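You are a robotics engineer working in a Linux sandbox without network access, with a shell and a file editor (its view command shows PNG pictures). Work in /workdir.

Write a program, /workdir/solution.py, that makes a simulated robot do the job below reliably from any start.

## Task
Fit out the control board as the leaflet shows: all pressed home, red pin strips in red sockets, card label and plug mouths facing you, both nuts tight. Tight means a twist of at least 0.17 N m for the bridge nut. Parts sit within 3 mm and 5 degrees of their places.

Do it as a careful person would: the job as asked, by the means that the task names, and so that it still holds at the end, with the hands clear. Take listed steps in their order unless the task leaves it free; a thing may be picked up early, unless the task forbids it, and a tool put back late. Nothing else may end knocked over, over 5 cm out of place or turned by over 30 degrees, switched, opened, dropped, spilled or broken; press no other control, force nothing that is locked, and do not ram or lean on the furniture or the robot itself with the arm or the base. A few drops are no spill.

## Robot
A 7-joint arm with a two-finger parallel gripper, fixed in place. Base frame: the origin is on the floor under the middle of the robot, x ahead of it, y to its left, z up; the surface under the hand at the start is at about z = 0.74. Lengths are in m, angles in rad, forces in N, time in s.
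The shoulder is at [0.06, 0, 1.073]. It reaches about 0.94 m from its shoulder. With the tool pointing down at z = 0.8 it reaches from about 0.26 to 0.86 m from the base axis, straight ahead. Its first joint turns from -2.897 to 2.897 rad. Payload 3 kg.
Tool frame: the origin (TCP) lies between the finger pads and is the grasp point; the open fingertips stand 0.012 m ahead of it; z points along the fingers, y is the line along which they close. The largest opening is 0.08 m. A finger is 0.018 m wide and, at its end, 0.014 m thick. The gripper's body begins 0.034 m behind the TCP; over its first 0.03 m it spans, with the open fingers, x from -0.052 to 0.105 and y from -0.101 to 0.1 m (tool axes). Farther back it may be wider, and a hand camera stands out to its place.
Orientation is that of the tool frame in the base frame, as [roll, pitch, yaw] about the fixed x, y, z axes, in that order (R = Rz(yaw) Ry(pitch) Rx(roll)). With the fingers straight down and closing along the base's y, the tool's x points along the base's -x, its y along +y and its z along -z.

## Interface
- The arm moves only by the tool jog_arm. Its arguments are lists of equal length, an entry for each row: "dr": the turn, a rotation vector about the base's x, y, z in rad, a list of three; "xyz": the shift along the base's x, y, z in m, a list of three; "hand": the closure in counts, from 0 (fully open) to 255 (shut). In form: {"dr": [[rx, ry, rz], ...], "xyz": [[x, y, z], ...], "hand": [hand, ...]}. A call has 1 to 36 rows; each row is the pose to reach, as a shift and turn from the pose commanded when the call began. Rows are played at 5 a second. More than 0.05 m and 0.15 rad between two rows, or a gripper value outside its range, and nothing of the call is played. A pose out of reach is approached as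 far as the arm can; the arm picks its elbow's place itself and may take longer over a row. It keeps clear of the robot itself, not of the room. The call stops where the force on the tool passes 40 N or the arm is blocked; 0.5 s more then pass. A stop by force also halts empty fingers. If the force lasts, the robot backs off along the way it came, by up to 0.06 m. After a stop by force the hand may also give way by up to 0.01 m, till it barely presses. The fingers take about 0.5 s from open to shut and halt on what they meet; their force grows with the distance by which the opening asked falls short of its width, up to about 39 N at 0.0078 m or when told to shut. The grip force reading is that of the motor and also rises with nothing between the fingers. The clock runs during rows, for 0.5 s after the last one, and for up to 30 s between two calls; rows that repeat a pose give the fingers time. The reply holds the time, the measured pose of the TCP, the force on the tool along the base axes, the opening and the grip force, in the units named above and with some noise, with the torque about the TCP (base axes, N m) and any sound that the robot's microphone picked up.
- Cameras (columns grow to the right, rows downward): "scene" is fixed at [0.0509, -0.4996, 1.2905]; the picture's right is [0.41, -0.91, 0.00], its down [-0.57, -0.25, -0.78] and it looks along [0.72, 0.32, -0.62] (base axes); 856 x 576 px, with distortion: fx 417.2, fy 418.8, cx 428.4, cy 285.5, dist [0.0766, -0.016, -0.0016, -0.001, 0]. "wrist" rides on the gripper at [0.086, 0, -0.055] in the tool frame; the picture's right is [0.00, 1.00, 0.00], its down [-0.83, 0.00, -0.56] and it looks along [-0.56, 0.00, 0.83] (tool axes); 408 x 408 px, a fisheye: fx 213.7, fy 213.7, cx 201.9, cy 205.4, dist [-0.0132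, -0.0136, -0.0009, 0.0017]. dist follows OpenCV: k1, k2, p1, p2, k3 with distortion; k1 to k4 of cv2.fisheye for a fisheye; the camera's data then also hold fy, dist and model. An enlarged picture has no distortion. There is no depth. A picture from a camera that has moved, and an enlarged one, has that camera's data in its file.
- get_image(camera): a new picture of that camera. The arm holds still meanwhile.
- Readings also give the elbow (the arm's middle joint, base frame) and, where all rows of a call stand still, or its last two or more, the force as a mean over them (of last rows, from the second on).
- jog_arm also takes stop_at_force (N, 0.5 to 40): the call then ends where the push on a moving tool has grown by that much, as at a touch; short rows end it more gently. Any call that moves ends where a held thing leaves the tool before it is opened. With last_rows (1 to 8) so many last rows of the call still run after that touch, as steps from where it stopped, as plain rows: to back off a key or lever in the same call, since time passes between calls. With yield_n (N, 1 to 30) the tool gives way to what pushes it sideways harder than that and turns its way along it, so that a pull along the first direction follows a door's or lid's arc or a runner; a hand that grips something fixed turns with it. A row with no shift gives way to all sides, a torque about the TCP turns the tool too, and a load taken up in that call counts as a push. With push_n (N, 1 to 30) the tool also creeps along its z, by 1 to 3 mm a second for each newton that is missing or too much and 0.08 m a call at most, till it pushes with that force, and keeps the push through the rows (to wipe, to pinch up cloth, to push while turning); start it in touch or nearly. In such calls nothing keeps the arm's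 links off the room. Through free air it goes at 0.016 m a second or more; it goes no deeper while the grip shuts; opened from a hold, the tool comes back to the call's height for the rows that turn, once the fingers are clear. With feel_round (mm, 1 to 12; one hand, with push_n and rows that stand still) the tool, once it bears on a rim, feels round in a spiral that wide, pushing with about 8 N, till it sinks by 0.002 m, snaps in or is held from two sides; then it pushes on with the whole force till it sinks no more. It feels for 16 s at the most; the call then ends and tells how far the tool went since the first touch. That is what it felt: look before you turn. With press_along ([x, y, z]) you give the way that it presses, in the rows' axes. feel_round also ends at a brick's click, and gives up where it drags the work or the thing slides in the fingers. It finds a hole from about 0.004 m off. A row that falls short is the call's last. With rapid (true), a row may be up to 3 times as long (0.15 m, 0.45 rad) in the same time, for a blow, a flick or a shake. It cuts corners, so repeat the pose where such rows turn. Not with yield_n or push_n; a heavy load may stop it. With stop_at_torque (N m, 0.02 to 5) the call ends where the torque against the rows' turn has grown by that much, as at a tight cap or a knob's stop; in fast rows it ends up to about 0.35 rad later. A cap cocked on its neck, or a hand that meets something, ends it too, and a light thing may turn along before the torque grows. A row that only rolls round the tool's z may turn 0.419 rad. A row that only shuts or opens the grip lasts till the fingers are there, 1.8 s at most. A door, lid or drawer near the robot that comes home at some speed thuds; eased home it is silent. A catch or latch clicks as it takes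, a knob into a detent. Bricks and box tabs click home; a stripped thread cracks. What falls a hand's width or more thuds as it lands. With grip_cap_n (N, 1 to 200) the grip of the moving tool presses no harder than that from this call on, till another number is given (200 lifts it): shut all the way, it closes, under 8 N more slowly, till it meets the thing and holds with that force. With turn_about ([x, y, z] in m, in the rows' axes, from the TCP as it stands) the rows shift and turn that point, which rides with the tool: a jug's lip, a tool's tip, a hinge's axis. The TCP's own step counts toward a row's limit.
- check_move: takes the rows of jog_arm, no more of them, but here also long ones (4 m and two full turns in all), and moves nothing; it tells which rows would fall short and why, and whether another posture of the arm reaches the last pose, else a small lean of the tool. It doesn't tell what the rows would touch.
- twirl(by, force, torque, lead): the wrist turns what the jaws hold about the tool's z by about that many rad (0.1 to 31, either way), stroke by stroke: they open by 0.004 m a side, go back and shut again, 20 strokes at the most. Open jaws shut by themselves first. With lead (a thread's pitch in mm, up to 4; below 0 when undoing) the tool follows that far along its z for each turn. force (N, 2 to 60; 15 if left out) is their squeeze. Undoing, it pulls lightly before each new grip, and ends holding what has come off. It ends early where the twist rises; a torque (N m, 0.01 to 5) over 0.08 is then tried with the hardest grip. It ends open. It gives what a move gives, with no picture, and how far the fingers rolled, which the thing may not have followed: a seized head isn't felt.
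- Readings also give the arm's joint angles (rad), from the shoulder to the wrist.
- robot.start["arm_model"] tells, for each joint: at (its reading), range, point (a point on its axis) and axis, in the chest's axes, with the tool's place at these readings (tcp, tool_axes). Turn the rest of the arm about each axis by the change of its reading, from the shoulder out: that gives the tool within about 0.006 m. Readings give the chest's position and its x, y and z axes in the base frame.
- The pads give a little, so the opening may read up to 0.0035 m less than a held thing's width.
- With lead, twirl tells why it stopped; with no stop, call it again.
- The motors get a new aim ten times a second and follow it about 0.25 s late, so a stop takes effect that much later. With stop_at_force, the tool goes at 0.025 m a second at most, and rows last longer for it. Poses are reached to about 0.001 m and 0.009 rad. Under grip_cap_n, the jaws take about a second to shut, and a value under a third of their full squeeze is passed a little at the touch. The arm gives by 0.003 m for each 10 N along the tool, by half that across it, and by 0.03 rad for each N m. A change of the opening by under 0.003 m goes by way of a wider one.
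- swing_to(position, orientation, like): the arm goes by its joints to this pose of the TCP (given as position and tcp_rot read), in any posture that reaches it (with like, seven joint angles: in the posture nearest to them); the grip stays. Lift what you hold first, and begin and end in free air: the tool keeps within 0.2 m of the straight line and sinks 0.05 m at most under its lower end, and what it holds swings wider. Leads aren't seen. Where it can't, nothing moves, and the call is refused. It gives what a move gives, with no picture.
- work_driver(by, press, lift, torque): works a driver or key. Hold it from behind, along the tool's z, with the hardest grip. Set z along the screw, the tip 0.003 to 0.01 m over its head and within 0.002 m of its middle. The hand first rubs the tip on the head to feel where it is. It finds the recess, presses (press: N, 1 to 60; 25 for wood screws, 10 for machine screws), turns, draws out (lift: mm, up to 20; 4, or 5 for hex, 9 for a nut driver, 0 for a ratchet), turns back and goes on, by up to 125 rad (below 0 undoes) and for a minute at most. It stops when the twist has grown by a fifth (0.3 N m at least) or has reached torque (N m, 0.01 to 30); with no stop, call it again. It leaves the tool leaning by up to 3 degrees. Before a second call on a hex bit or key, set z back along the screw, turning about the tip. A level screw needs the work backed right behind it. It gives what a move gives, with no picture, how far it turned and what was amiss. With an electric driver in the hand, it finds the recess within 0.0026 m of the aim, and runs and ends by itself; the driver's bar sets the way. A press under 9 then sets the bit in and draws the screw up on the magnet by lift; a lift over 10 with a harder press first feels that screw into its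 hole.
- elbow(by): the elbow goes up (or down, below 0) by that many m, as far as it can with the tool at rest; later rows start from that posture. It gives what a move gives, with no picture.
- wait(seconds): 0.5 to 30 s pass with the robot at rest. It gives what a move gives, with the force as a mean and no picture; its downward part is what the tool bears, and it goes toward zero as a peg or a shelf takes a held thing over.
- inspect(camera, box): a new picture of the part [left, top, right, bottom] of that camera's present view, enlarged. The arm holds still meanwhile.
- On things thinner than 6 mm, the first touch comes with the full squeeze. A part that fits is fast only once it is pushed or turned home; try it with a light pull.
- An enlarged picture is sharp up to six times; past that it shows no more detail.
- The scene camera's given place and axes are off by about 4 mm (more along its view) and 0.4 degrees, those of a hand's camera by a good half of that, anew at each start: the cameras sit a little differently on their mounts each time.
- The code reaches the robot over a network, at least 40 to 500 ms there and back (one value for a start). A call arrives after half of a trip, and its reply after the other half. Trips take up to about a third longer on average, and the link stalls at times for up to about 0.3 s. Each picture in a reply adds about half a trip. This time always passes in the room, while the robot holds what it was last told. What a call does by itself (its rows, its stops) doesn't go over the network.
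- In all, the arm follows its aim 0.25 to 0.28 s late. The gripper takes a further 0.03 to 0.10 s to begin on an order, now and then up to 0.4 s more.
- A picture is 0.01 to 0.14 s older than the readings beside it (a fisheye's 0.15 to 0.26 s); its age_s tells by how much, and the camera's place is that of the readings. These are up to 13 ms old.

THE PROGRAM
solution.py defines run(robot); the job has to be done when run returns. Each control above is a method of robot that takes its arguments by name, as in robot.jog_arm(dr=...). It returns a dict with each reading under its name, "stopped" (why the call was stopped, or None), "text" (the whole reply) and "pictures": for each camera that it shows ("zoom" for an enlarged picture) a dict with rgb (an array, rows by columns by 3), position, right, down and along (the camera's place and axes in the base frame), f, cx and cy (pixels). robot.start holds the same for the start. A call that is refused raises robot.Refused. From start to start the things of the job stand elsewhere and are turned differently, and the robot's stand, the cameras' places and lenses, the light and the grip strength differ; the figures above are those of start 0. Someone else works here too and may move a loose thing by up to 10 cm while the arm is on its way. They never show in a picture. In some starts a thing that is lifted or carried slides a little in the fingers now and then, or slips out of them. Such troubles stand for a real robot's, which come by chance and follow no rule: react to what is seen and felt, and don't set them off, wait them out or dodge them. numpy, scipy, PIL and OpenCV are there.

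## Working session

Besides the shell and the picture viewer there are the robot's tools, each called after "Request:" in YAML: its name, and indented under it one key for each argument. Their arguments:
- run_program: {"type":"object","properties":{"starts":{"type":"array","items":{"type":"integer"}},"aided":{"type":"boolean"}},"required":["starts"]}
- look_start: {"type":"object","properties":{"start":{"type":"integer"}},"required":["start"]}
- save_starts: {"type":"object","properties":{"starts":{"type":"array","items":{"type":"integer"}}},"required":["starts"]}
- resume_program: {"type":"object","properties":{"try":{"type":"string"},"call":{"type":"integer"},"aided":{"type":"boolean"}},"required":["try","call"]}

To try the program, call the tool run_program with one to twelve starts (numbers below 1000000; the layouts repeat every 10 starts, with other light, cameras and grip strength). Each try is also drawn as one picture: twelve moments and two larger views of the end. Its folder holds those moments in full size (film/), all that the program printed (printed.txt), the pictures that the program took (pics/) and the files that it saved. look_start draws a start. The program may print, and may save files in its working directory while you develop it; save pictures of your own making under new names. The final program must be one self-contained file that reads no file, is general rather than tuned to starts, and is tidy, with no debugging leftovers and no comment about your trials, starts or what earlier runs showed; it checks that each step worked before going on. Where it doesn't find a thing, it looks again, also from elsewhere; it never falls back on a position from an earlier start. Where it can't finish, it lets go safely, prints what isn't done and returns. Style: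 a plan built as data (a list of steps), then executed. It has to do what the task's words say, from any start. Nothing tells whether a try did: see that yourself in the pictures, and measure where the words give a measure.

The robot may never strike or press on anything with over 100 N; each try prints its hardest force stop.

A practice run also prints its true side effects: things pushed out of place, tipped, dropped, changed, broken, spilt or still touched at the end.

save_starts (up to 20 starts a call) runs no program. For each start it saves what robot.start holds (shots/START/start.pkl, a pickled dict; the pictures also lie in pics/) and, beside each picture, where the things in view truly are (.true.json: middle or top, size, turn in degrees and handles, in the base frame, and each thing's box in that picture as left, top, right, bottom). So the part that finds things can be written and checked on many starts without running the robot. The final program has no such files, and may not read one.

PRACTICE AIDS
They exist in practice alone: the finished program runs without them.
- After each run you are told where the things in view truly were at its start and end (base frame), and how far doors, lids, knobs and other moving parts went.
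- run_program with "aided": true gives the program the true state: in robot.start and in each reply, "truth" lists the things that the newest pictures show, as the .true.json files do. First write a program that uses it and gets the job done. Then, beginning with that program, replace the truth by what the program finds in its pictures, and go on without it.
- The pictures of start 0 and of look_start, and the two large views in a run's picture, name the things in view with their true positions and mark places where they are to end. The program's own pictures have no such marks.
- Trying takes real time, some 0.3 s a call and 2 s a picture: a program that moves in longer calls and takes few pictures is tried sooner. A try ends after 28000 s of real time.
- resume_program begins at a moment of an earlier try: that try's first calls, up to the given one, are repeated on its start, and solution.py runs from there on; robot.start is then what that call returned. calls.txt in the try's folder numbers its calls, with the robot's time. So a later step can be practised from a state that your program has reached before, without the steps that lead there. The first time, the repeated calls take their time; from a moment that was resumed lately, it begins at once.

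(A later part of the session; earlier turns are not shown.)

```bash
cd /workdir; cat t_c.py; cat src/70_hands.py
```

```text
def only_near(job, step, near):
    every = job.candidates
    like = sorted((t.middle for t in job.world.loose if t.kind is step.kind), key=lambda m: norm(m[:2] - np.array(near) * MM)); others = like[1:]
    def only(step):
        things = [t for t in every(step) if all(norm((t.middle - o)[:2]) > 30 * MM for o in others)]
        if not things: job.searches += 1; raise Trouble('target not in sight')
        return things
    job.candidates = only
    print('step', job.carry_out(step)); job.candidates = every
def knock_over(job, step):
    things = job.candidates(step); move = job.planner.next_move(things, job.seat(step)); h = job.handler
    h.take(move); spot = next(job.world.free_spots())
    h.set_down(resting(step.kind, turn('z', 40) @ turn('x', 14) @ np.eye(3) if 0 else turn('z', 25) @ move.start[:3, :3] @ turn('x', 16), spot))
    job.lookout.take_stock([Place(spot + 8 * MM * UP)])
def probe(self, nut):
    arm, grip = self.arm, apply(nut.T, [0, 0, 16.5 * MM]); stud = arm.T[:2, 3]
    for _ in range(2):
        arm.heed(arm.robot.twirl(by=25, force=NUT_SQUEEZE, torque=NUT_TORQUE, lead=1)); arm.asked, arm.load = arm.opening, None
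        self.descend(pose(downward(yaw_of(arm.T)), (*stud, grip[2])), 2.5 * MM)
    def nutyaw(): return [t['yaw'] for t in arm.reading.get('truth', ()) if 'nut' in t['name'] and norm(np.array(t['centre'][:2]) - stud) < .02] + [t['yaw'] for t in arm.reading.get('truth', ()) if t['name'] == 'control board']
    for stroke in range(7):
        back = np.degrees(arm.q[6] + 0.9); A = pose(downward(yaw_of(arm.T)), (*stud, grip[2]))
        arm.play([turned(A, turn('z', back * s), A[:3, 3]) for s in np.linspace(0, 1, int(abs(back) / 7) + 3)[1:]])
        arm.close_view(apply(nut.T, [0, 0, .008]), 0.03); zero = []
        for _ in range(3): arm.rest(2); zero.append(arm.reading['moment'][2])
        arm.open_to(0); arm.push(1, 5, yield_n=1); out = []; y0 = nutyaw()
        if stroke % 3 == 2:
            A = arm.aim; st = arm.jog([turned(A, turn('z', -4 * k), A[:3, 3]) for k in range(1, 33)], stop_at_torque=0.2); out = [round(wrapped(yaw_of(A) - yaw_of(arm.T))), str(st)[:40], arm.reading['moment'][2]]
            for _ in range(4): arm.rest(2); out.append(arm.reading['moment'][2])
        else:
            for k in range(10):
                A = arm.aim; arm.jog([turned(A, turn('z', -7 * j), A[:3, 3]) for j in (1, 2)]); out.append(arm.reading['moment'][2])
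            for _ in range(2): arm.rest(3); out.append(arm.reading['moment'][2])
        log('PROBE', stroke, 'zero', zero, 'g', arm.reading['gripper_force'], out, y0, nutyaw(), np.round(arm.force, 1), arm.reading.get('heard'))
        arm.open_to(36 * MM)
    arm.rise(APPROACH)
def _run(robot):
    job = Job(robot); preload(job, '/workdir/runs/' + ('020_start3' if START == 3 else '030_start%d' % START))
    if START == 3: only_near(job, PLAN[0], (737, 301))
    elif START == 24:
        job.carry_out(PLAN[12]); knock_over(job, PLAN[13]); print(job.carry_out(PLAN[13]))
    elif START == 28:
        knock_over(job, PLAN[12]); print(job.carry_out(PLAN[12])); knock_over(job, PLAN[13]); print(job.carry_out(PLAN[13]))
    else:
        Handler.tighten = probe; job.carry_out(PLAN[16]); job.carry_out(PLAN[17])
DEV['limit'] = 800; DEV['step_limit'] = 600


# ---------------------------------------------------------------- handling things

APPROACH, HOVER = 30 * MM, 12 * MM
LIGHT, FIRM, NUT_SQUEEZE = 4, 18, 30    # N
NUT_TORQUE = 0.25                       # N m
FEELERS = np.array([(0, 0, 0), (0, 1, 0), (0, -1, 0), (1, 0, 0), (-1, 0, 0), (0, 2, 0), (0, -2, 0), (2, 0, 0), (-2, 0, 0)]) * 0.9 * MM
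IN_HAND = np.array([1e-6, 1e-6, 1e-6, 2e-7, 1e-7, 0.005])
SLIDES = np.arange(0, 13, 3) * MM
SPIRALS = [0, 2, 3, 4]


class Handler:
    """Takes things, sets them down and presses them in, checking each part of that."""

    def __init__(self, arm):
        self.arm, self.world = arm, arm.world
        self.taken = None   # the move that brought the load into the hand

    def tool_for(self, T):
        """The tool's pose that gives the load a pose."""
        return T @ inverse(self.arm.load.T)

    def carried(self):
        return Thing(self.arm.load.kind, self.arm.T @ self.arm.load.T)

    def come_over(self, move):
        """Stand above a thing and see that it is still there; gives the small correction to its place."""
        arm, thing, shape = self.arm, move.thing, move.thing.kind.shape
        arm.asked = move.opening
        arm.travel(shifted(move.start @ move.pinch.G, APPROACH * UP))
        screens = self.world.screens(thing.middle, thing)
        view = arm.close_view(thing.middle, min(shape.radius + 10 * MM, 0.06))
        T = fit(shape, thing.T, thing.views + [view], FINE, UPRIGHT, screens=screens)
        seen, off = match(shape, T, [view], screens), (apply(T, shape.middle) - thing.middle) * [1, 1, 0]
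        self.world.loose.remove(thing)
        if seen.length > 40 and seen.edges < 0.45 or norm(off) > 1.5 * MM:
            raise Trouble(f"the {thing.kind.name} isn't where it was")
        return off

    def descend(self, goal, slack):
        """Go straight down to a pose, feeling for anything in the way higher than slack above it."""
        arm = self.arm
        stopped = arm.jog(arm.plumb(goal), stop_at_force=LIGHT)
        if stopped and arm.T[2, 3] - goal[2, 3] > slack:
            raise Trouble(f"something is in the hand's way: {stopped}")

    def weight(self, rows=4):
        self.arm.rest(rows)
        return -self.arm.force[2]

    def check_grip(self):
        width = self.taken.pinch.width
        if not max(0.6 * width - 1.5 * MM, 0.7 * MM) < self.arm.opening < width + 2 * MM:
            raise Trouble(f"the grip on the {self.taken.thing.kind.name} failed")

    def lower_round(self, move, tool, empty):
        """Bring the open fingers down round a thing, close to the ground if need be but never onto it."""
        arm = self.arm
        gap = hand_gap(move.start @ move.pinch.G, self.world.heights(), finger_points(move.pinch.width, move.opening))
        self.descend(tool, 2.5 * MM)
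        ground = arm.T[2, 3] if -arm.force[2] < empty - 0.8 else tool[2, 3] - max(gap, CLEARANCE / 2)
        if tool[2, 3] - ground < 2.5 * MM:
            arm.stand_off(ground, max(tool[2, 3], ground + CLEARANCE) + 0.7 * MM)

    def grip(self, move, tool, squeeze):
        """Shut the jaws; the thing is taken to have the same pose to the tool as planned, but for the tool's miss."""
        arm = self.arm
        arm.open_to(0, squeeze)
        try:
            self.check_grip()
        except Trouble:
            arm.open_to(move.opening)
            raise
        off = inverse(arm.T) @ tool
        off = pose(turn("y", np.degrees(rotvec(off[:3, :3])[1])), off[:3, 3] * [1, 0, 1])
        arm.load = Thing(move.thing.kind, off @ inverse(move.pinch.G))

    def comes_alone(self, empty):
        """Lift the load; if its tray comes along, put both back."""
        arm, start = self.arm, self.arm.aim
        for height in (HOVER, APPROACH):
            above = shifted(start, height * UP)
            arm.play(arm.plumb(above, 3 * MM) + [above] * 2)
            if arm.load.kind is not BRIDGE and -arm.force[2] > empty + 1 and self.weight(8) > empty + 1:
                arm.jog(arm.plumb(start), stop_at_force=LIGHT)
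                return False
        return True

    def take(self, move):
        """Take a thing up. One that is caught in its tray is prised out, the hand's heel holding the tray down."""
        arm, caught = self.arm, self.world.caught(move.thing)
        tool, self.taken = shifted(move.start, self.come_over(move)) @ move.pinch.G, move
        empty, ticklish = self.weight(), move.way == "table" and move.cost >= EASY_CARRY
        for _ in range(5 if caught else 1):
            self.lower_round(move, tool, empty)
            self.grip(move, tool, SOFT_SQUEEZE if ticklish else FULL_SQUEEZE)
            if caught:
                stroke = [levered(arm.aim, share) for share in np.linspace(0, 1, 19)[1:]]
                arm.play(stroke + stroke[-1:] * 3, push_n=5, press_along=[0, 0, -1])
            if self.comes_alone(empty):
                return self.check_grip()
            arm.open_to(move.opening)
            arm.load = None
            arm.play(straight(arm.aim, shifted(tool, HOVER * UP), 3 * MM))
        self.world.snags.append(move.thing.middle)
        raise Trouble("it is caught in its tray")

    def slide(self, move):
        """Move a thing along the ground: drag it under the shut fingertips, or rake it with an open finger."""
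        arm, way = self.arm, (move.goal - move.start)[:3, 3]
        tool = shifted(move.start, self.come_over(move)) @ move.pinch.G
        if move.way == "drag":
            self.descend(shifted(tool, MM * UP), 2.5 * MM)
            arm.push(LIGHT, 8)
            arm.play(straight(arm.aim, shifted(arm.aim, way), 2.5 * MM), push_n=LIGHT)
            arm.push(1, 6)
        else:
            self.lower_round(move, tool, self.weight())
            arm.play(straight(arm.aim, shifted(arm.aim, way), 2 * MM), stop_at_force=LIGHT)
            arm.play(straight(arm.aim, shifted(arm.aim, -3 * MM * unit(way))) * 2)
        arm.rise(APPROACH)

    def release(self):
        self.arm.open_to(self.taken.pinch.width + 2 * RELEASE)
        self.arm.load = None
        self.arm.rise(APPROACH)

    def leave(self):
        """Let go of a load that rests on something, with the fingers clear of the ground."""
        arm, width = self.arm, self.taken.pinch.width
        if hand_gap(arm.T, self.world.heights(), finger_points(width, width + 2 * RELEASE)) < 1.2 * MM:
            arm.stand_off(arm.T[2, 3])
        self.release()

    def set_down(self, goal):
        arm = self.arm
        arm.travel(shifted(self.tool_for(goal), APPROACH * UP))
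        self.check_grip()
        self.descend(shifted(self.tool_for(goal), 1.5 * MM * UP), 15 * MM)
        arm.push(2, 8)
        self.leave()

    def check_load(self, view):
        """Follow a thing that has slid down in the fingers; a view from nearly straight above can't tell that."""
        arm, load = self.arm, self.carried()
        if degrees_between(load.middle - view.eye, -UP) < 30:
            return
        shape, closing = load.kind.shape, arm.T[:3, 1]
        axes = np.c_[np.cross(closing, UP), closing, UP]
        fits = (fit(shape, shifted(load.T, -slide * UP), [view], np.r_[ROUGH, FINE], IN_HAND, axes) for slide in SLIDES)
        planned, *others = (match(shape, T, [view]) for T in fits)
        best = max(planned, *others, key=lambda seen: seen.score + (0.3 * abs(seen.score) + 15) * (seen is planned))
        if best.edges < 0.45:
            raise Trouble(f"the {load.kind.name} doesn't sit right in the fingers")
        if best.T[2, 3] < load.T[2, 3] - 1.5 * MM:
            arm.load.T = inverse(arm.T) @ best.T

    def check_fixture(self, fixture, view):
        """See that a board or tray has stayed in place; gives the little that it is off."""
        load, shape = self.carried(), fixture.kind.shape
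        screens = self.world.screens(load.middle, fixture) + [(load.T, *load.kind.shape.core)]
        T = fit(shape, fixture.T, [view], np.r_[ROUGH[3:], FINE], ON_TABLE * [1, 1, 1e-5, 1, 1, 1], screens=screens)
        if match(shape, T, [view], screens).edges < 0.55 or norm((T - fixture.T)[:3, 3]) > 1.5 * MM:
            fixture.exact = False
            raise Trouble(f"the {fixture.kind.name} isn't where it was")
        return (T - fixture.T)[:3, 3]

    def hover(self, mouth, fixture=None):
        """Bring the load over an opening and look at both; gives the load's pose at the mouth."""
        arm = self.arm
        arm.travel(self.tool_for(shifted(mouth, HOVER * UP)))
        self.check_grip()
        view = arm.close_view(self.carried().middle - 0.5 * HOVER * UP, min(arm.load.kind.shape.radius + 16 * MM, 0.06))
        self.check_load(view)
        return shifted(mouth, self.check_fixture(fixture, view)) if fixture else mouth

    def slip_in(self, seat, depth, enough, fixture=None):
        """Feel the load into a roomy opening whose mouth is depth above its seat, till it has sunk far enough."""
        arm, mouth = self.arm, self.hover(shifted(seat, depth * UP), fixture)
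        for feeler in FEELERS:
            self.descend(self.tool_for(shifted(mouth, mouth[:3, :3] @ feeler * [1, 1, 0] + 1.5 * MM * UP)), 6 * MM)
            arm.push(LIGHT, 8 + int(enough / MM))
            if mouth[2, 3] - self.carried().T[2, 3] > enough:
                arm.push(2, 6, yield_n=1)
                return
            arm.push(1, 4)
            arm.rise(3 * MM)
        raise Trouble(f"the {arm.load.kind.name} doesn't go in")

    def is_fast(self):
        """Whether the load withstands a light pull; if not, it has come up a little."""
        arm = self.arm
        return bool(arm.jog(arm.plumb(shifted(arm.aim, 9 * MM * UP), 1.5 * MM), stop_at_force=2.5))

    def press_home(self, seat, depth):
        """Press the load into its socket, and let go once it has snapped in or sticks in the right place."""
        arm = self.arm
        for spiral in SPIRALS:
            mouth = self.hover(shifted(seat, depth * UP), self.world.fixtures[BOARD])
            arm.sounds = ""
            self.descend(self.tool_for(shifted(mouth, 1.5 * MM * UP)), 6 * MM)
            if spiral:
                arm.jog([arm.aim] * 10, push_n=FIRM, press_along=[0, 0, -1], feel_round=spiral)
            else:
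                arm.push(6, 6, yield_n=1)
                arm.push(FIRM, 14, yield_n=1)
            arm.push(2, 8, yield_n=1)
            if "snap" in arm.sounds or norm((self.carried().T - mouth)[:2, 3]) < 1.8 * MM and self.is_fast():
                return self.release()
            arm.rise(HOVER)
        raise Trouble(f"the {arm.load.kind.name} doesn't go in")

    def come_down_on(self, point, yaw, opening):
        """Bring the empty hand straight above a point, with a yaw or its reverse; gives its pose at the point."""
        arm, heights = self.arm, self.world.heights()
        tools = sorted((pose(downward(yaw + flip), point) for flip in (0, 180)), key=lambda T: degrees_apart(T, arm.T))
        above = shifted(tools[0], APPROACH * UP)
        arm.asked = opening
        if norm((above - arm.T)[:2, 3]) < 0.03 and degrees_apart(above, arm.T) < 26:
            arm.play(straight(arm.aim, above, 8 * MM))
            return tools[0]
        tool = next((T for T in tools if heights.gap(apply(T, BODY_POINTS), heights.wide) > 0 and arm.chain.reaches(T, heights)), tools[0])
        arm.travel(shifted(tool, APPROACH * UP))
        return tool

    def press_top(self, thing):
        """Press on a thing in its socket with the shut fingertips, so that it sits square; says whether it is home."""
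        arm = self.arm
        top = apply(thing.T, [0, 0, thing.kind.shape.corners[:, 2].max()]) + FINGERTIP * UP
        tool = self.come_down_on(top, heading(thing.T[:3, 0]), 0)
        arm.play(arm.plumb(shifted(tool, 10 * MM * UP), 5 * MM)[:-2])
        if arm.jog(arm.plumb(shifted(tool, -4 * MM * UP), 1.3 * MM), stop_at_force=LIGHT):
            arm.push(6, 4, yield_n=1)
            arm.push(FIRM, 10, yield_n=1)
            arm.push(2, 6, yield_n=1)
        excess = arm.T[2, 3] - top[2]
        arm.rise(APPROACH)
        return abs(excess) < 1.8 * MM

    def tighten(self, nut):
        """Run a nut that sits on its stud down to its seat, till the twist rises."""
        arm, grip = self.arm, apply(nut.T, [0, 0, 16.5 * MM])
        if not arm.load:
            self.descend(self.come_down_on(grip, heading(grip), 36 * MM), 2.5 * MM)
        stud = arm.T[:2, 3]
        for _ in range(6):
            stopped = arm.heed(arm.robot.twirl(by=25, force=NUT_SQUEEZE, torque=NUT_TORQUE, lead=1))
            arm.asked, arm.load = arm.opening, None
            if "torque asked" in str(stopped):
                return arm.rise(APPROACH)
            if arm.opening < 25 * MM or norm((arm.T[:3, 3] - grip)[:2]) > 8 * MM:
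                break
            self.descend(pose(downward(yaw_of(arm.T)), (*stud, grip[2])), 2.5 * MM)
        raise Trouble("it doesn't come tight")

    def put_back(self):
        """Stand the load in the holder that it came from."""
        self.slip_in(self.taken.start, 6 * MM, 3 * MM)
        self.leave()

    def set_aside(self):
        move = self.taken
        place = spare_place(self.world, self.arm.chain, move.thing, move.start, inverse(self.arm.load.T), move.opening)
        self.set_down(move.start if place is None else place)

    def lower(self):
        """Let go of the load where it first touches something below."""
        arm = self.arm
        arm.jog(arm.plumb(shifted(arm.aim, (self.world.level - arm.T[2, 3]) * UP)), stop_at_force=LIGHT)
        self.leave()

    def clear_hand(self):
        """Leave the load in the safest place that can be had, and lift the hand clear."""
        arm = self.arm
        arm.jog([arm.aim] * 3)
        if arm.load and arm.opening > 0.5 * MM and not self.is_fast():
            held = arm.load.kind.holders and self.taken.thing.tilt < 45
            for way in [self.put_back] * bool(held) + [self.set_aside, self.lower]:
                with suppress(Trouble):
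                    if arm.load and arm.opening > 0.5 * MM:
                        arm.rise(HOVER)
                        way()
        if arm.load:
            arm.asked, arm.load = min(self.taken.pinch.width + 2 * RELEASE, WIDEST), None
            arm.jog([arm.aim] * 3)
        arm.jog(arm.plumb(shifted(arm.aim, APPROACH * UP), 4 * MM), grip_cap_n=FULL_SQUEEZE)
```

```bash
cd /workdir; cat src/90_job.py src/55_look.py
```

```text
# ---------------------------------------------------------------- the job

@dataclass(eq=False)
class Step:
    """A kind of part and its place on the board, in mm: the height of the socket's mouth, and of the part's tips once home."""
    kind: Kind
    x: float
    y: float
    mouth: float
    home: float


PLAN = [
    *[Step(BLUE_DRIVER, x, DRIVER_ROW, 20.6, 14.4) for x in (-75, -45, -15, 15)],
    *[Step(GOLD_DRIVER, x, DRIVER_ROW, 20.6, 14.4) for x in (45, 75)],
    *[Step(kind, x, FUSE_ROW, 20.9, 14.6) for kind, x in zip(FUSES, COLUMNS)],
    *[Step(PLUG, x, PLUG_ROW, 20.9, 12.9) for x in COLUMNS],
    Step(STICK, 94, -46, 19.3, 13.2),
    Step(CARD, 88, -2, 23.9, 11.8),
    Step(RADIO, 55, -42, 20.5, 14.3),
    Step(RELAY, 16, -44, 21, 13.3),
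    Step(BRIDGE, 0, DRIVER_ROW, STUD, SHOULDER),
    *[Step(NUT, POST * side, DRIVER_ROW, STUD, 46.8) for side in SIDES],
]
MOVES_PER_STEP, SEARCHES_PER_STEP = 20, 4


def sits_at(thing, seat):
    """Whether a loose thing stands in or on its socket, the right way round."""
    square = degrees_apart(thing.T, seat) < 12 if thing.kind.handed else alike(thing.kind, thing.T, seat, 12)
    return square and norm((thing.T - seat)[:2, 3]) < 2 * MM and thing.T[2, 3] - seat[2, 3] < 7 * MM


class Job:
    def __init__(self, robot):
        self.world = World()
        self.arm = Arm(robot, self.world)
        self.lookout, self.handler = Lookout(self.arm), Handler(self.arm)
        self.planner = Planner(self.world, self.arm.chain)
        self.stale = True       # whether the table needs looking over
        self.hints = []         # points where the part of the present step may have been left
        self.begun = False      # whether it has been brought to its socket and not yet been made fast
        self.searches = 0       # how often it has been looked for in vain

    def seat(self, step):
        return self.world.fixtures[BOARD].T @ pose(p=np.array([step.x, step.y, step.home]) * MM)

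    def carry_out(self, step):
        """Work at a step till it is done; says whether it is. Whatever goes wrong, the hand is cleared and the table looked over."""
        self.hints, self.begun, self.searches = [], False, 0
        for _ in range(MOVES_PER_STEP):
            try:
                if self.advance(step):
                    return True
            except Exception as trouble:
                print(f"{step.kind.name}: {trouble}")
                self.stale = True
                self.handler.clear_hand()
            if self.searches > SEARCHES_PER_STEP:
                break
        return False

    def candidates(self, step):
        """The loose things that will do for a step, with their poses and the board's made sure of."""
        world = self.world
        if self.stale or not any(thing.kind is step.kind for thing in world.loose):
            self.lookout.survey(self.hints)
            self.stale = False
        things = [thing for thing in world.loose if thing.kind is step.kind]
        if not things:
            self.searches += 1
            raise Trouble("not in sight")
        for thing in [world.fixtures[BOARD], *things]:
            if not thing.exact:
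                self.lookout.examine(thing)
        return things

    def advance(self, step):
        """Make one move toward a step's end; says whether that is reached."""
        things, seat = self.candidates(step), self.seat(step)
        seated = [thing for thing in things if sits_at(thing, seat)]
        if seated and (self.begun or step.kind is NUT):
            self.begun = False
            self.world.loose.remove(seated[0])
            self.finish(Thing(step.kind, min(seat, reversed_pose(seat), key=lambda T: degrees_apart(T, seated[0].T)), True))
            return True
        move = self.planner.next_move(things, seat)
        if move is None:
            self.world.loose = [thing for thing in self.world.loose if thing not in things]
            self.hints, self.searches = [thing.middle for thing in things], self.searches + 1
            raise Trouble("no way to take hold of it")
        if move.way != "socket":
            self.rearrange(move)
            return False
        self.handler.take(move)
        self.hints, self.begun = [apply(seat, step.kind.shape.middle)], True
        self.insert(move.goal, (step.mouth - step.home) * MM)
        self.finish(Thing(step.kind, move.goal, True))
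        return True

    def rearrange(self, move):
        """Bring a thing to where it can be taken better, and see how it has come to lie."""
        handler, kind = self.handler, move.thing.kind
        if move.way in ("drag", "rake"):
            handler.slide(move)
        elif move.way == "holder":
            depth = self.world.holders(kind)[0][1]
            handler.take(move)
            handler.slip_in(move.goal, depth, depth / 2)
            handler.leave()
        else:
            handler.take(move)
            handler.set_down(move.goal)
        if kind is BRIDGE:
            self.world.loose.append(Thing(kind, pose(settled(kind, move.goal), move.goal[:3, 3])))
        else:
            self.lookout.take_stock([Place(apply(move.goal, kind.shape.middle))])

    def insert(self, seat, depth):
        handler, board = self.handler, self.world.fixtures[BOARD]
        if self.arm.load.kind is NUT:
            handler.slip_in(seat, depth, 3 * MM, board)
        elif self.arm.load.kind is BRIDGE:
            handler.slip_in(seat, depth, depth - 3 * MM, board)
            handler.release()
        else:
            handler.press_home(seat, depth)

    def finish(self, thing):
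        """Make fast a thing that sits in its place, and see that it is so."""
        self.world.fitted.append(thing)
        try:
            if not self.made_fast(thing):
                raise Trouble("it doesn't sit right")
        except Exception:
            self.world.fitted.remove(thing)
            raise

    def made_fast(self, thing):
        handler, lookout = self.handler, self.lookout
        if thing.kind is NUT:
            self.world.fixtures[BOARD].exact = False
            handler.tighten(thing)
            lookout.examine(self.world.fixtures[BOARD])
        if thing.kind in (NUT, BRIDGE):
            return lookout.sits_right(thing)
        for _ in range(3):
            home = handler.press_top(thing)
            if home and lookout.sits_right(thing):
                return True
        return home and "snap" in self.arm.sounds


def run(robot):
    job = Job(robot)
    for number, step in enumerate(PLAN):
        if not job.carry_out(step):
            print("Not done:", ", ".join(step.kind.name for step in PLAN[number:]))
            return
    print("The board is fitted out.")


# ---------------------------------------------------------------- looking round

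KIT = [BLUE_DRIVER] * 4 + [GOLD_DRIVER] * 2 + FUSES + [PLUG] * 3 + [STICK, CARD, RADIO, RELAY, NUT, NUT]
SURVEY_HEIGHT, TILE = 0.36, 0.23
CALIBRATION_STOPS = [  # the hand's yaw and pitch; the azimuth, slant and length of the line of sight
    (0, 0, 50, 36, 0.25), (0, 0, -50, 36, 0.25), (0, 25, 0, 15, 0.16), (0, 0, 0, 44, 0.19),
    (90, 0, 45, 32, 0.22), (160, 20, 160, 15, 0.25), (-90, 0, -45, 32, 0.22)]


@dataclass(eq=False)
class Place:
    """A point that is to be seen closely from several sides."""
    point: np.ndarray
    views: list = field(default_factory=list)
    wanted: int = 2
    radius: float = 32 * MM


def merged(points, reach=19 * MM):
    """One point for each huddle of points."""
    huddles = []
    for point in points:
        near = next((huddle for huddle in huddles if norm((np.mean(huddle, 0) - point)[:2]) < reach), None)
        if near is None:
            huddles.append([point])
        else:
            near.append(point)
    return [np.mean(huddle, 0) for huddle in huddles]


class Lookout:
    """Keeps the world in step with what the wrist camera shows."""

    def __init__(self, arm):
        self.arm, self.world, self.camera = arm, arm.world, arm.camera
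        self.surveys, self.calibrated = 0, False

    def missing(self):
        kinds = KIT + [BRIDGE]
        for thing in self.world.loose + self.world.fitted:
            kinds.remove(thing.kind)
        return kinds

    def aimed(self, R, point, azimuth, slant, distance):
        """The tool's pose for a line of sight that falls on a point, slanting from the vertical toward an azimuth."""
        sight = np.sin(np.radians(slant)) * bearing(azimuth) - np.cos(np.radians(slant)) * UP
        return pose(R, point - distance * sight - R @ self.camera.mount[:3, 3])

    def roomy(self, T):
        heights = self.world.heights()
        return heights.gap(apply(T, self.arm.outline()), heights.far) > 10 * MM and self.arm.chain.reaches(T, heights)

    def sweep(self):
        """Wide views and enlarged tiles of the whole table, each time from somewhat elsewhere."""
        offset = np.array([(0, 0), (0.07, 0.07), (0.03, -0.07)][self.surveys % 3])
        self.surveys += 1
        wide, tiles, side = [], [], np.sign(self.arm.T[1, 3] + 1e-9)
        for x, rows, way in ((0.40, (0.39, 0.62), side), (0.62, (0.85,), -side)):
            for y in way * TILE * np.array([2, 0, -2]):
                stop = offset + (x, 0.9 * y)
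                stops = [pose(downward(0), (*(stop * min(0.745 / norm(stop), 1) * (1, share)), self.world.level + SURVEY_HEIGHT))
                         for share in (1, 0.9, 0.8, 0.7, 0.6)]
                self.arm.travel(next(filter(self.roomy, stops), stops[-1]))
                wide.append(self.arm.wide_view())
                tiles += [self.arm.close_view(np.array([row, y + k * TILE / 2, self.world.level]), 0.56 * TILE)
                          for row in rows for k in SIDES]
        return wide, tiles

    def feel_level(self, tiles):
        """Learn the table's height by a light touch where it is bare."""
        arm, world = self.arm, self.world
        avoid = [point for view in tiles for point, _ in strays(view, world.things, world.table, world.level)]
        spot = next(world.free_spots(avoid=avoid), None)
        if spot is None:
            raise Trouble("no bare spot on the table")
        arm.asked = 0
        arm.travel(pose(downward(0), spot + (FINGERTIP + 12 * MM) * UP))
        if not arm.jog(arm.plumb(shifted(arm.aim, -25 * MM * UP), MM), stop_at_force=3):
            raise Trouble("the table isn't where it seems to be")
        arm.play(arm.plumb(shifted(arm.aim, -2 * MM * UP), 0.7 * MM))
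        world.level = arm.T[2, 3] - FINGERTIP
        arm.rise(0.05)
        arm.asked = WIDEST

    def calibrate(self):
        """Learn the camera's mounting errors from views of the board from all round."""
        board, views = self.world.fixtures[BOARD], []
        board.T[2, 3] = self.world.level
        for yaw, pitch, azimuth, slant, distance in CALIBRATION_STOPS:
            stops = (self.aimed(downward(yaw, pitch), board.T[:3, 3], azimuth, slant, distance + more) for more in (0, 0.05, 0.1))
            stop = next(filter(self.roomy, stops), None)
            if stop is not None:
                self.arm.travel(stop)
                views += [self.arm.close_view(apply(board.T, [0.055 * k, 0, 0.015]), 0.045) for k in SIDES]
        for spreads in (2 * ROUGH, 1.4 * ROUGH, ROUGH, FINE):
            board.T = fit_camera(self.camera, BOARD.shape, board.T, views, spreads)
        self.calibrated = board.exact = match(BOARD.shape, board.T, views).edges > 0.7
        if not board.exact:
            raise Trouble("the camera's views of the board don't agree")

    @staticmethod
    def has_moved(fixture, T, tiles):
        """Whether a fixture is rather at a new pose than at its old one."""
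        shape = fixture.kind.shape
        if norm(apply(T, shape.corners) - apply(fixture.T, shape.corners)).max() < 2.5 * MM:
            return False
        return match(shape, T, tiles).score > match(shape, fit(shape, fixture.T, tiles, FINE[:3], ON_TABLE), tiles).score

    def refit_fixtures(self, wide, tiles):
        """Find the board, trays and leaflet, or follow them where they are still about in place."""
        world = self.world
        plan = colour_plan(wide + tiles, world.level + 10 * MM)
        if not self.calibrated:
            world.table = table_outline(plan)
        for kind, seen in find_fixtures(plan, world.table, wide, tiles, world.level).items():
            known = world.fixtures.get(kind)
            if not seen and not known:
                raise Trouble(f"the {kind.name} isn't in sight")
            if seen and (not known or self.has_moved(known, seen.T, tiles)):
                world.place(kind, seen.T)
        world.place(LEAFLET_FOOT, foot_of(world.fixtures[LEAFLET], world.level).T)
        if not self.calibrated:
            self.feel_level(tiles)
            self.calibrate()
            for view in wide + tiles:
                view.correct()
        elif not world.fixtures[BOARD].exact:
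            world.place(BOARD, fit(BOARD.shape, world.fixtures[BOARD].T, tiles, ROUGH, ON_TABLE))
            self.examine(world.fixtures[BOARD])
        for kind in (DRIVER_TRAY, FITTINGS_TRAY, LEAFLET):
            T = world.fixtures[kind].T
            T = shifted(T, (world.level + 7 * MM * (kind is LEAFLET) - T[2, 3]) * UP)
            world.place(kind, fit(kind.shape, T, tiles, ROUGH, ON_TABLE), exact=True)

    def survey(self, hints=()):
        """Look over the whole table, closely at the hinted points, and bring the list of loose things up to date."""
        world = self.world
        self.arm.asked = WIDEST
        wide, tiles = self.sweep()
        if not world.fixtures:
            self.camera.cast = colour_cast(tiles)
        self.refit_fixtures(wide, tiles)
        world.loose = [thing for thing in world.loose if self.still_there(thing, tiles)]
        if BRIDGE in self.missing():
            found = find_bridge(tiles, world.things, world.level)
            if found:
                world.loose.append(Thing(BRIDGE, found.T))
        tried = []
        while set(self.missing()) - {BRIDGE}:
            points = [point for view in tiles for point, _ in strays(view, world.things, world.table, world.level)]
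            points = [np.r_[point[:2], world.floor(point) + 9 * MM] for point in points]
            points = [apply(T, kind.shape.middle - depth * UP) for kind in (CARD, STICK) if kind in self.missing()
                      for T, depth in world.holders(kind)] + [*hints, *points]
            points = merged([point for point in points if all(norm((point - other)[:2]) > 10 * MM for other in tried)])
            if not points:
                break
            tried += points
            places = [Place(point) for point in points]
            self.take_stock(places)
            tiles += [view for place in places for view in place.views]
        for tray_thing in (world.fixtures[DRIVER_TRAY], world.fixtures[FITTINGS_TRAY]):
            tray_thing.T = fit(tray_thing.kind.shape, tray_thing.T, tiles, FINE[:3], ON_TABLE)

    def still_there(self, thing, tiles):
        showing = [view for view in tiles if view.inside(thing.middle)]
        matches = [match(thing.kind.shape, thing.T, [view], self.world.screens(thing.middle, thing)) for view in showing]
        return any(m.edges > 0.3 and m.colour > 0.5 for m in matches)

    def serves(self, T, place, heights):
        """Whether the camera would see a place well from there, and from a new side."""
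        eye = T @ self.camera.mount
        sight = place.point - eye[:3, 3]
        if not (0.15 < norm(sight) < 0.3 and 20 < degrees_between(sight, -UP) < 50):
            return False
        if degrees_between(sight, eye[:3, 2]) > 38 or (sight @ T[:3, 2]) < -sight @ T[:3, 0]:
            return False
        if any(degrees_between(sight, place.point - view.eye) < 36 for view in place.views):
            return False
        return heights.gap(place.point - np.outer(np.arange(12, 150, 3) * MM, unit(sight))) > 4 * MM

    def vantage(self, place, places, heights):
        """A pose from which to see a place and as many of the others as may be, and the places that it serves."""
        here = self.arm.T
        for pitch, distance in ((0, 0.215), (-20, 0.24), (-35, 0.28), (20, 0.26)):
            stops = []
            for yaw in (yaw_of(here), 0, 60, -60, 120, -120, 180):
                for aside, slant in itertools.product((-60, -35, 0, 35, 60), (28, 40, 48)):
                    T = self.aimed(downward(yaw, pitch), place.point, yaw + aside, slant, distance)
                    if self.serves(T, place, heights):
                        served = [other for other in places if self.serves(T, other, heights)]
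                        effort = 3 * norm((T - here)[:3, 3]) + degrees_apart(T, here) / 45 + abs(wrapped(yaw)) / 200
                        stops.append((effort - len(served) + abs(slant - 42) / 20, T, served))
            for _, T, served in sorted(stops, key=lambda stop: stop[0]):
                if self.roomy(T):
                    return T, served
        return None, []

    def look_at(self, places, *without):
        """Give each place its close views, sharing the stops."""
        heights = self.world.heights(*without)
        while places := [place for place in places if len(place.views) < place.wanted]:
            first = min(places, key=lambda place: norm(place.point - self.arm.T[:3, 3]))
            stop, served = self.vantage(first, places, heights)
            if stop is None:
                first.wanted = len(first.views)
                continue
            self.arm.travel(stop)
            for place in served:
                place.views.append(self.arm.close_view(place.point, place.radius))

    def examine(self, thing):
        """Fix the pose of the bridge or the board by close views of both its ends."""
        shape = thing.kind.shape
        places = [Place(apply(thing.T, [0.075 * side, 0, 0.012]), radius=0.05) for side in SIDES]
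        self.look_at(places, thing)
        views = [view for place in places for view in place.views]
        screens = [screen for place in places for screen in self.world.screens(place.point, thing)]
        give = ON_TABLE if thing.kind is BOARD else FREE
        T = polished(shape, fit(shape, thing.T, views, 1.5 * ROUGH, give, screens=screens), views, screens, give)
        if match(shape, T, views, screens).edges < 0.68:
            if thing in self.world.loose:
                self.world.loose.remove(thing)
            raise Trouble(f"the {thing.kind.name} isn't where it was")
        if thing.kind is BOARD:
            self.world.place(BOARD, T, exact=True)
        else:
            thing.T, thing.exact, thing.views = T, True, views

    def sits_right(self, thing):
        """Whether a thing that was just let go shows in its place; a doubtful first view is followed by two more."""
        shape, screens = thing.kind.shape, self.world.screens(thing.middle, thing)
        place = Place(thing.middle, radius=min(shape.radius + 12 * MM, 0.06))
        if norm(self.arm.T[:3, 3] - place.point) < 0.08:
            place.views.append(self.arm.close_view(place.point, place.radius))
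        for place.wanted, give in ((1, SEATED), (3, FREE)):
            self.look_at([place], thing)
            loose, tight = (match(shape, fit(shape, thing.T, place.views, np.r_[ROUGH[3:], FINE], play, screens=screens),
                                  place.views, screens) for play in (give, SQUARE))
            best = tight if tight.edges > 0.8 and tight.score > 0.95 * loose.score else loose
            if best.fair and degrees_apart(best.T, thing.T) < 3 and norm(apply(best.T, shape.middle) - thing.middle) < 2 * MM:
                return True
        return False

    def take_stock(self, places):
        """Look closely at places and add what lies there to the loose things; doubtful ones get more views."""
        world, found = self.world, []
        for last in (False, False, True):
            self.look_at(places)
            doubtful = []
            for place in places:
                if len(place.views) < 2 or any(norm(thing.middle - place.point) < 12 * MM for _, thing in found):
                    continue
                matches = world.identify(set(self.missing()) - {BRIDGE}, place.point, place.views)
                if not matches or not matches[0][1].fair:
                    continue
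                kind, best = matches[0]
                if best.good or last and best.edges > 0.6 and best.lead > 10:
                    found.append((best, Thing(kind, world.rested(kind, best.T), True, place.views)))
                else:
                    place.point, place.wanted = apply(best.T, kind.shape.middle), len(place.views) + 1
                    doubtful.append(place)
            places = doubtful
        for _, thing in sorted(found, key=lambda item: -item[0].score / item[0].views):
            if thing.kind in self.missing() and not any(overlap(thing, other) for other in world.loose + world.fitted):
                world.loose.append(thing)
```

```bash
cd /workdir; cat off.py; cat dev.py hooks.py | head -220
```

```text
"""offline helpers on the real modules"""
import glob,pickle,time,sys,os
for f in sorted(glob.glob('/workdir/src/[0-9]*.py'))+['/workdir/dev.py']: exec(compile(open(f).read(),f,'exec'))
DEV['offline']=True; DEV['file']=sys.stdout
def pickles(f):
    out=[]
    with open(f,'rb') as h:
        while True:
            try: out.append(pickle.load(h))
            except EOFError: return out
class Run:
    def __init__(s,d,which=-1):
        s.dir=d if os.path.isdir(d) else glob.glob(f'/workdir/runs/{d}*')[0]
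        s.raw=sum((pickles(f) for f in sorted(glob.glob(s.dir+'/views*.pkl'),key=lambda f:(len(f),f))),[]); s.snaps=pickles(s.dir+'/worlds.pkl'); s.cache={}; s.use(which)
    def use(s,which):
        w=s.snaps[which]; s.snap=w; s.cam=Camera.__new__(Camera); vars(s.cam).update(w['camera']); s.chain=Chain(w['start'])
        W=s.world=World(); W.table,W.level=w['table'],w['level']
        mk=lambda t: Thing(NAMED[t[0]],t[1],t[2],[s.view(n) for n in t[3]])
        W.fixtures={NAMED[t[0]]:mk(t) for t in w['fixtures']}; W.loose=[mk(t) for t in w['loose']]; W.fitted=[mk(t) for t in w['fitted']]
        return W
    def view(s,n):
        if n not in s.cache:
            d=dict(s.raw[n-1]); d['rgb']=cv2.imdecode(d['png'],1); v=s.cache[n]=View(d,s.cam,d['opening']); v.n=n
        return s.cache[n]
def draw(v,items=(),k=1.0,g=0.7,crop=None,size=200):
    im=(255*(v.rgb/255.)**g).astype(np.uint8); o=np.zeros(2)
    if crop is not None:
        c=v.pixels(crop[0]); h=crop[1]*v.scale(crop[0]); k=size/(2*h); o=c-h
        im=cv2.warpAffine(im,np.array([[k,0,-k*o[0]],[0,k,-k*o[1]]]),(size,size),flags=cv2.INTER_CUBIC)
    else: im=cv2.warpAffine(im,np.array([[k,0,0],[0,k,0]],float),(int(im.shape[1]*k),int(im.shape[0]*k)),flags=cv2.INTER_CUBIC)
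    for sh,T in items:
        for u in outline(sh,T,v)[1]: cv2.circle(im,tuple(np.round((u-o)*k*16).astype(int)),9,(255,0,255),-1,cv2.LINE_AA,4)
    return im[::-1,::-1].copy()
def label(im,t):
    for i,l in enumerate(str(t).split('\n')): cv2.putText(im,l,(2,11+12*i),0,.38,(0,0,0),3); cv2.putText(im,l,(2,11+12*i),0,.38,(255,255,0),1)
    return im
def tile(ims,cols,name='/tmp/a.png'):
    ims=list(ims)
    while len(ims)%cols: ims.append(ims[0]*0)
    cv2.imwrite(name,np.vstack([np.hstack(ims[i:i+cols]) for i in range(0,len(ims),cols)])[:,:,::-1])
class Fake:
    class Refused(Exception): pass
def fake_arm(r):
    a=Arm.__new__(Arm); a.robot=Fake(); a.world=r.world; a.reading=r.snap['reading']; a.chain=r.chain; a.camera=r.cam; a.asked=.08; a.load=None; return a


# ================================================================ development aids (never in the final file)
import pickle, time, traceback
LOG, NAMED = [], {}
for _k in KIT + [BRIDGE, BOARD, DRIVER_TRAY, FITTINGS_TRAY, LEAFLET, LEAFLET_FOOT]: NAMED[_k.name] = _k
DEV = dict(arm=None, n=0, file=None)
def log(*a):
    if DEV['file'] is None: DEV['file'] = open('log.txt', 'w')
    arm = DEV['arm']
    print('%6.1f %5.1f p%d' % (arm.reading['clock'] if arm else 0, time.process_time(), DEV['n']), *a, file=DEV['file'], flush=True)
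def fmt(T):
    if T is None: return 'None'
    e = Rotation.from_matrix(T[:3, :3]).as_euler('xyz', degrees=True)
    return '(%.1f %.1f %.1f|%.1f %.1f %.1f)' % (*(T[:3, 3] * 1000 - [0, 0, 740]), *e)
def fmtm(m): return 's%.0f e%.2f c%.2f l%.0f d%.0f' % (m.score, m.edges, m.colour, m.length, m.lead)
def after(cls, name):
    def deco(f):
        old = getattr(cls, name)
        def new(self, *a, **k):
            try: r = old(self, *a, **k)
            except Trouble as t:
                log('TROUBLE in', name, str(t)[:150]); raise
            f(self, r, *a, **k); return r
        setattr(cls, name, new)
    return deco
@after(Arm, '__init__')
def _(self, r, *a): DEV['arm'] = self
@after(View, '__init__')
def _(self, r, picture, camera, opening):
    if DEV['arm'] is None or DEV.get('offline'): return
    DEV['n'] += 1; self.n = DEV['n']
    d = {k: v for k, v in picture.items() if k != 'rgb'}; d['opening'] = opening; d['truth'] = DEV.get('truth')
    d['png'] = cv2.imencode('.png', np.ascontiguousarray(picture['rgb']))[1]
    with open('views.pkl' if DEV['n'] <= 150 else 'views%d.pkl' % ((DEV['n'] - 1) // 150), 'ab') as f: pickle.dump(d, f)
def snapshot(world, tag):
    arm = DEV['arm']; c = arm.camera
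    def T(t): return (t.kind.name, t.T, t.exact, [v.n for v in t.views])
    d = dict(tag=tag, clock=arm.reading['clock'], table=world.table, level=world.level, fixtures=[T(t) for t in world.fixtures.values()],
             loose=[T(t) for t in world.loose], fitted=[T(t) for t in world.fitted], camera=dict(vars(c)), reading={k: v for k, v in arm.reading.items() if k not in ('pictures',)},
             start={k: v for k, v in arm.robot.start.items() if k != 'pictures'})
    with open('worlds.pkl', 'ab') as f: pickle.dump(d, f)
@after(World, 'identify')
def _(self, r, kinds, point, views, *a, **k):
    log('identify', np.round(point * 1000 - [0, 0, 740]), [v.n for v in views], *['%s %s %s;' % (kd.name, fmtm(m), fmt(m.T) if i == 0 else '') for i, (kd, m) in enumerate(r[:2])])
@after(Lookout, 'calibrate')
def _(self, r): log('calibrated', np.round(self.camera.error * 1000, 1), fmt(self.world.fixtures[BOARD].T))
@after(Lookout, 'sweep')
def _(self, r): log('swept', r[0][0].n)
@after(Lookout, 'survey')
def _(self, r, *a): log('surveyed; missing', [k.name for k in self.missing()]); snapshot(self.world, 'survey')
@after(Arm, 'swing')
def _(self, r, goal, q): log('swing', np.round(self.q - q, 2))
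@after(Arm, 'travel')
def _(self, r, goal):
    q = self.chain.posture(goal); e = norm((self.T - goal)[:3, 3])
    if q is None or np.abs(self.q - q).max() > 0.4 or e > 2 * MM: log('travel', fmt(goal), 'err %.1f' % (e * 1000), None if q is None else np.round(self.q - q, 2))
def rel(T):
    B = DEV['arm'].world.fixtures[BOARD].T; L = inverse(B) @ T
    return '[%.1f %.1f %.1f|%.1f %.1f %.1f]' % (*(L[:3, 3] * 1000), *Rotation.from_matrix(L[:3, :3]).as_euler('xyz', degrees=True))
def showmove(m):
    if m is None: return 'NONE'
    W0 = m.start @ m.pinch.G; W1 = m.goal @ m.pinch.G; p = lambda W: np.degrees(np.arcsin(W[2, 0]))
    return '%s %s %s -> %s [%s y%.0f p%.0f>y%.0f p%.0f a%.0f w%.1f o%.1f c%.1f]' % (m.way, m.thing.kind.name, fmt(m.thing.T), np.round(m.goal[:2, 3] * 1000), 'xyz'[np.abs(m.pinch.G[:3, 1]).argmax()], wrapped(yaw_of(W0)), p(W0), wrapped(yaw_of(W1)), p(W1), m.pinch.area, m.pinch.width * 1000, m.opening * 1000, m.cost)
@after(Planner, 'next_move')
def _(self, r, things, seat):
    log('MOVE', showmove(r))
    if not DEV.get('offline'): snapshot(self.world, 'move')
_match = match
def match(*a, **k):
    DEV['m'] = _match(*a, **k); DEV['ms'] = DEV.get('ms', [])[-8:] + [DEV['m']]; return DEV['m']
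def wrap(cls, name, note):
    old = getattr(cls, name)
    def new(self, *a, **k):
        pre = dict(load=DEV['arm'].load and DEV['arm'].load.T.copy(), T=DEV['arm'].T)
        try: r = old(self, *a, **k)
        except Trouble as t:
            log('TROUBLE in', name, str(t)[:150], fmtm(DEV['m']) if 'm' in DEV else ''); raise
        note(self, r, pre, *a, **k); return r
    setattr(cls, name, new)
wrap(Lookout, 'examine', lambda s, r, pre, t: log('examined', t.kind.name, fmtm(DEV['m']), fmt(t.T)))
class Spy:
    def __init__(s, robot): s.r = robot
    def __getattr__(s, n):
        f = getattr(s.r, n)
        if n in ('start', 'Refused'): return f
        def g(**k):
            r = f(**k); DEV['truth'] = r.get('truth')
            d = {a: b for a, b in r.items() if a not in ('pictures', 'text', 'chest axes', 'chest position')}
            d['call'] = (n, {a: (len(b), b[-1]) if a in ('xyz', 'dr', 'hand') else b for a, b in k.items()})
            if 'feel_round' in k or n == 'twirl' or r.get('stopped') or r.get('heard'): d['text'] = r['text']
            with open('calls.pkl', 'ab') as h: pickle.dump(d, h)
            if n == 'twirl': log(' twirl', k, 'z %.1f' % (r['position'][2] * 1000 - 740), r.get('fingers rolled'), r.get('strokes'), r['moment'], 'q7 %.2f' % r['joint angles'][6], r.get('heard') or '', str(r['stopped'])[:90])
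            elif (r.get('stopped') or r.get('heard')) and not (DEV.get('quiet') and 'as much as was asked' in str(r.get('stopped'))): log('   !', n, r.get('heard') or '', str(r.get('stopped') or '')[:130], r['ft_force'])
            if r.get('clock', 0) > DEV.get('limit', 1e9): raise SystemExit('time limit')
            return r
        return g
_run = run
def run(robot):
    try: _run(Spy(robot))
    except BaseException: traceback.print_exc(); log(traceback.format_exc())
    snapshot(DEV['arm'].world, 'end'); import resource; print(resource.getrusage(0).ru_maxrss // 1024, 'MB', round(DEV['arm'].reading['clock']), 's', round(time.process_time()), 'cpu', DEV['n'], 'pics')
import os
TRUE_NAME = {'blue driver': 'blue stepper', 'gold driver': 'gold stepper', 'nut': 'nut', 'plug': 'plug', 'relay': 'relay', 'radio module': 'radio', 'memory card': 'card', 'memory stick': 'stick', 'fan bridge': 'fan bridge', 'board': 'control board'}
def truly(thing):
    """the true thing nearest to an estimated one: offset of its middle (mm, in the thing's axes), yaw and tilt"""
    ts = [t for t in DEV.get('truth') or () if 'centre' in t and max(t['size']) < 2.2 * thing.kind.shape.radius + 0.004]
    if not ts: return 'no truth'
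    c = apply(thing.T, thing.kind.shape.corners); mid = (c.min(0) + c.max(0)) / 2
    t = min(ts, key=lambda t: norm(np.array(t['centre']) - mid))
    return 'TRUE %s d%s dyaw %.0f tilt %s/%.0f z%s' % (t['name'][:14], np.round((np.array(t['centre']) - mid) @ (thing.T[:3, :3] if thing.tilt < 30 else np.eye(3)) * 1000, 1), wrapped(t['yaw'] - heading(thing.T[:3, 0])), t['tilt'], thing.tilt, np.round(np.array(t['foot_top_z']) * 1000 - 740))
wrap(Handler, 'come_over', lambda s, r, pre, m: log(' over', fmtm(DEV['m']), np.round(r * 1000, 2), truly(m.thing)))
wrap(Handler, 'take', lambda s, r, pre, m: log(' took %.1f' % (s.arm.opening * 1000), np.round((s.arm.load.T @ m.pinch.G)[:3, 3] * 1000, 2)))
wrap(Handler, 'weight', lambda s, r, pre, *a: a and log(' weight %.2f' % r))
def _load(s, r, pre, view):
    if degrees_between(s.carried().middle - view.eye, -UP) < 30: return log(' load unseen', truly(s.carried()))
    m = DEV['ms'][-5]; c = s.arm.load.kind.shape.middle; was = Thing(s.arm.load.kind, s.arm.T @ pre['load'])
    log(' load', fmtm(m), np.round((apply(m.T, c) - was.middle) @ was.T[:3, :3] * 1000, 2), [round(x.score) for x in DEV['ms'][-5:]], ('ADOPTED %.1f' % ((s.carried().T - was.T)[2, 3] * 1000)) * (not np.allclose(pre['load'], s.arm.load.T)), truly(was))
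wrap(Arm, 'stand_off', lambda s, r, pre, ground, *a: log('  off %.1f -> %.1f' % ((pre['T'][2, 3] - ground) * 1000, (s.T[2, 3] - ground) * 1000), np.round(s.force, 1)))
wrap(Handler, 'comes_alone', lambda s, r, pre, e: r or log(' CAUGHT'))
wrap(Handler, 'check_load', _load)
wrap(Handler, 'check_fixture', lambda s, r, pre, f, view: log(' fixture', fmtm(DEV['m']), np.round((inverse(f.T) @ DEV['m'].T)[:2, 3] * 1000, 2)))
def _push(s, r, pre, force, rows, **o):
    log('  push', force, ' '.join('%s%s' % (k[0], v) for k, v in o.items()), (rel(s.T @ s.load.T) if s.load else rel(s.T)) if BOARD in s.world.fixtures else '', 'd', np.round((s.T - pre['T'])[:3, 3] * 1000, 1), np.round(s.force, 1), s.reading.get('heard') or '')
wrap(Arm, 'push', _push)
for _n in ('slip_in', 'set_down', 'slide', 'leave', 'lower_round', 'grip', 'clear_hand', 'set_aside', 'put_back', 'lower', 'press_home', 'release', 'descend', 'tighten'): wrap(Handler, _n, lambda *a, **k: None)
wrap(Handler, 'press_top', lambda s, r, pre, t: log(' top', r))
wrap(Handler, 'is_fast', lambda s, r, pre: log(' fast?', r))
def preload(job, folder):
    """take the first survey from an earlier run on the same start"""
    def pickles(f):
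        out = []
        with open(f, 'rb') as h:
            while True:
                try: out.append(pickle.load(h))
                except EOFError: return out
    w = next(w for w in pickles(folder + '/worlds.pkl') if w['tag'] in ('survey', 'end')); raw = pickles(folder + '/views.pkl'); cache = {}
    vars(job.arm.camera).update(w['camera']); W = job.world; W.table, W.level = w['table'], w['level']
    def view(n):
        if n not in cache: d = dict(raw[n - 1]); d['rgb'] = cv2.imdecode(d['png'], 1); cache[n] = View(d, job.arm.camera, d['opening'])
        return cache[n]
    mk = lambda t: Thing(NAMED[t[0]], t[1], t[2], [view(n) for n in t[3]])
    W.fixtures = {NAMED[t[0]]: mk(t) for t in w['fixtures']}; W.loose = [mk(t) for t in w['loose']]
    for t in W.loose:
        if t.kind is not BRIDGE: t.T = W.rested(t.kind, t.T)
    job.lookout.calibrated, job.lookout.surveys, job.stale = True, 1, False
wrap(Lookout, 'sits_right', lambda s, r, pre, t: log('FITTED', t.kind.name, r, fmtm(DEV['ms'][-2]), rel(DEV['ms'][-2].T), 'tight', fmtm(DEV['m']), truly(t)))
START = int(os.getcwd().split('start')[-1].split('/')[0]) if 'start' in os.getcwd() else 0
_advance = Job.advance
class Skip(Exception): pass
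def advance(self, step):
    if DEV.get('step') is not step: DEV['step'], DEV['t0'] = step, self.arm.reading['clock']; log('=== STEP', PLAN.index(step), step.kind.name)
    if self.arm.reading['clock'] - DEV['t0'] > DEV.get('step_limit', 1e9): log('SKIPPED'); print('SKIPPED', step.kind.name); return True
    try: return _advance(self, step)
    except Trouble as t: log('STEP TROUBLE', str(t)[:150]); raise
    except Exception: log('BUG', traceback.format_exc()); raise
Job.advance = advance
_top = Handler.press_top
def press_top(self, t):
    DEV['quiet'] = True
    try: return _top(self, t)
    finally: DEV['quiet'] = False
Handler.press_top = press_top
```

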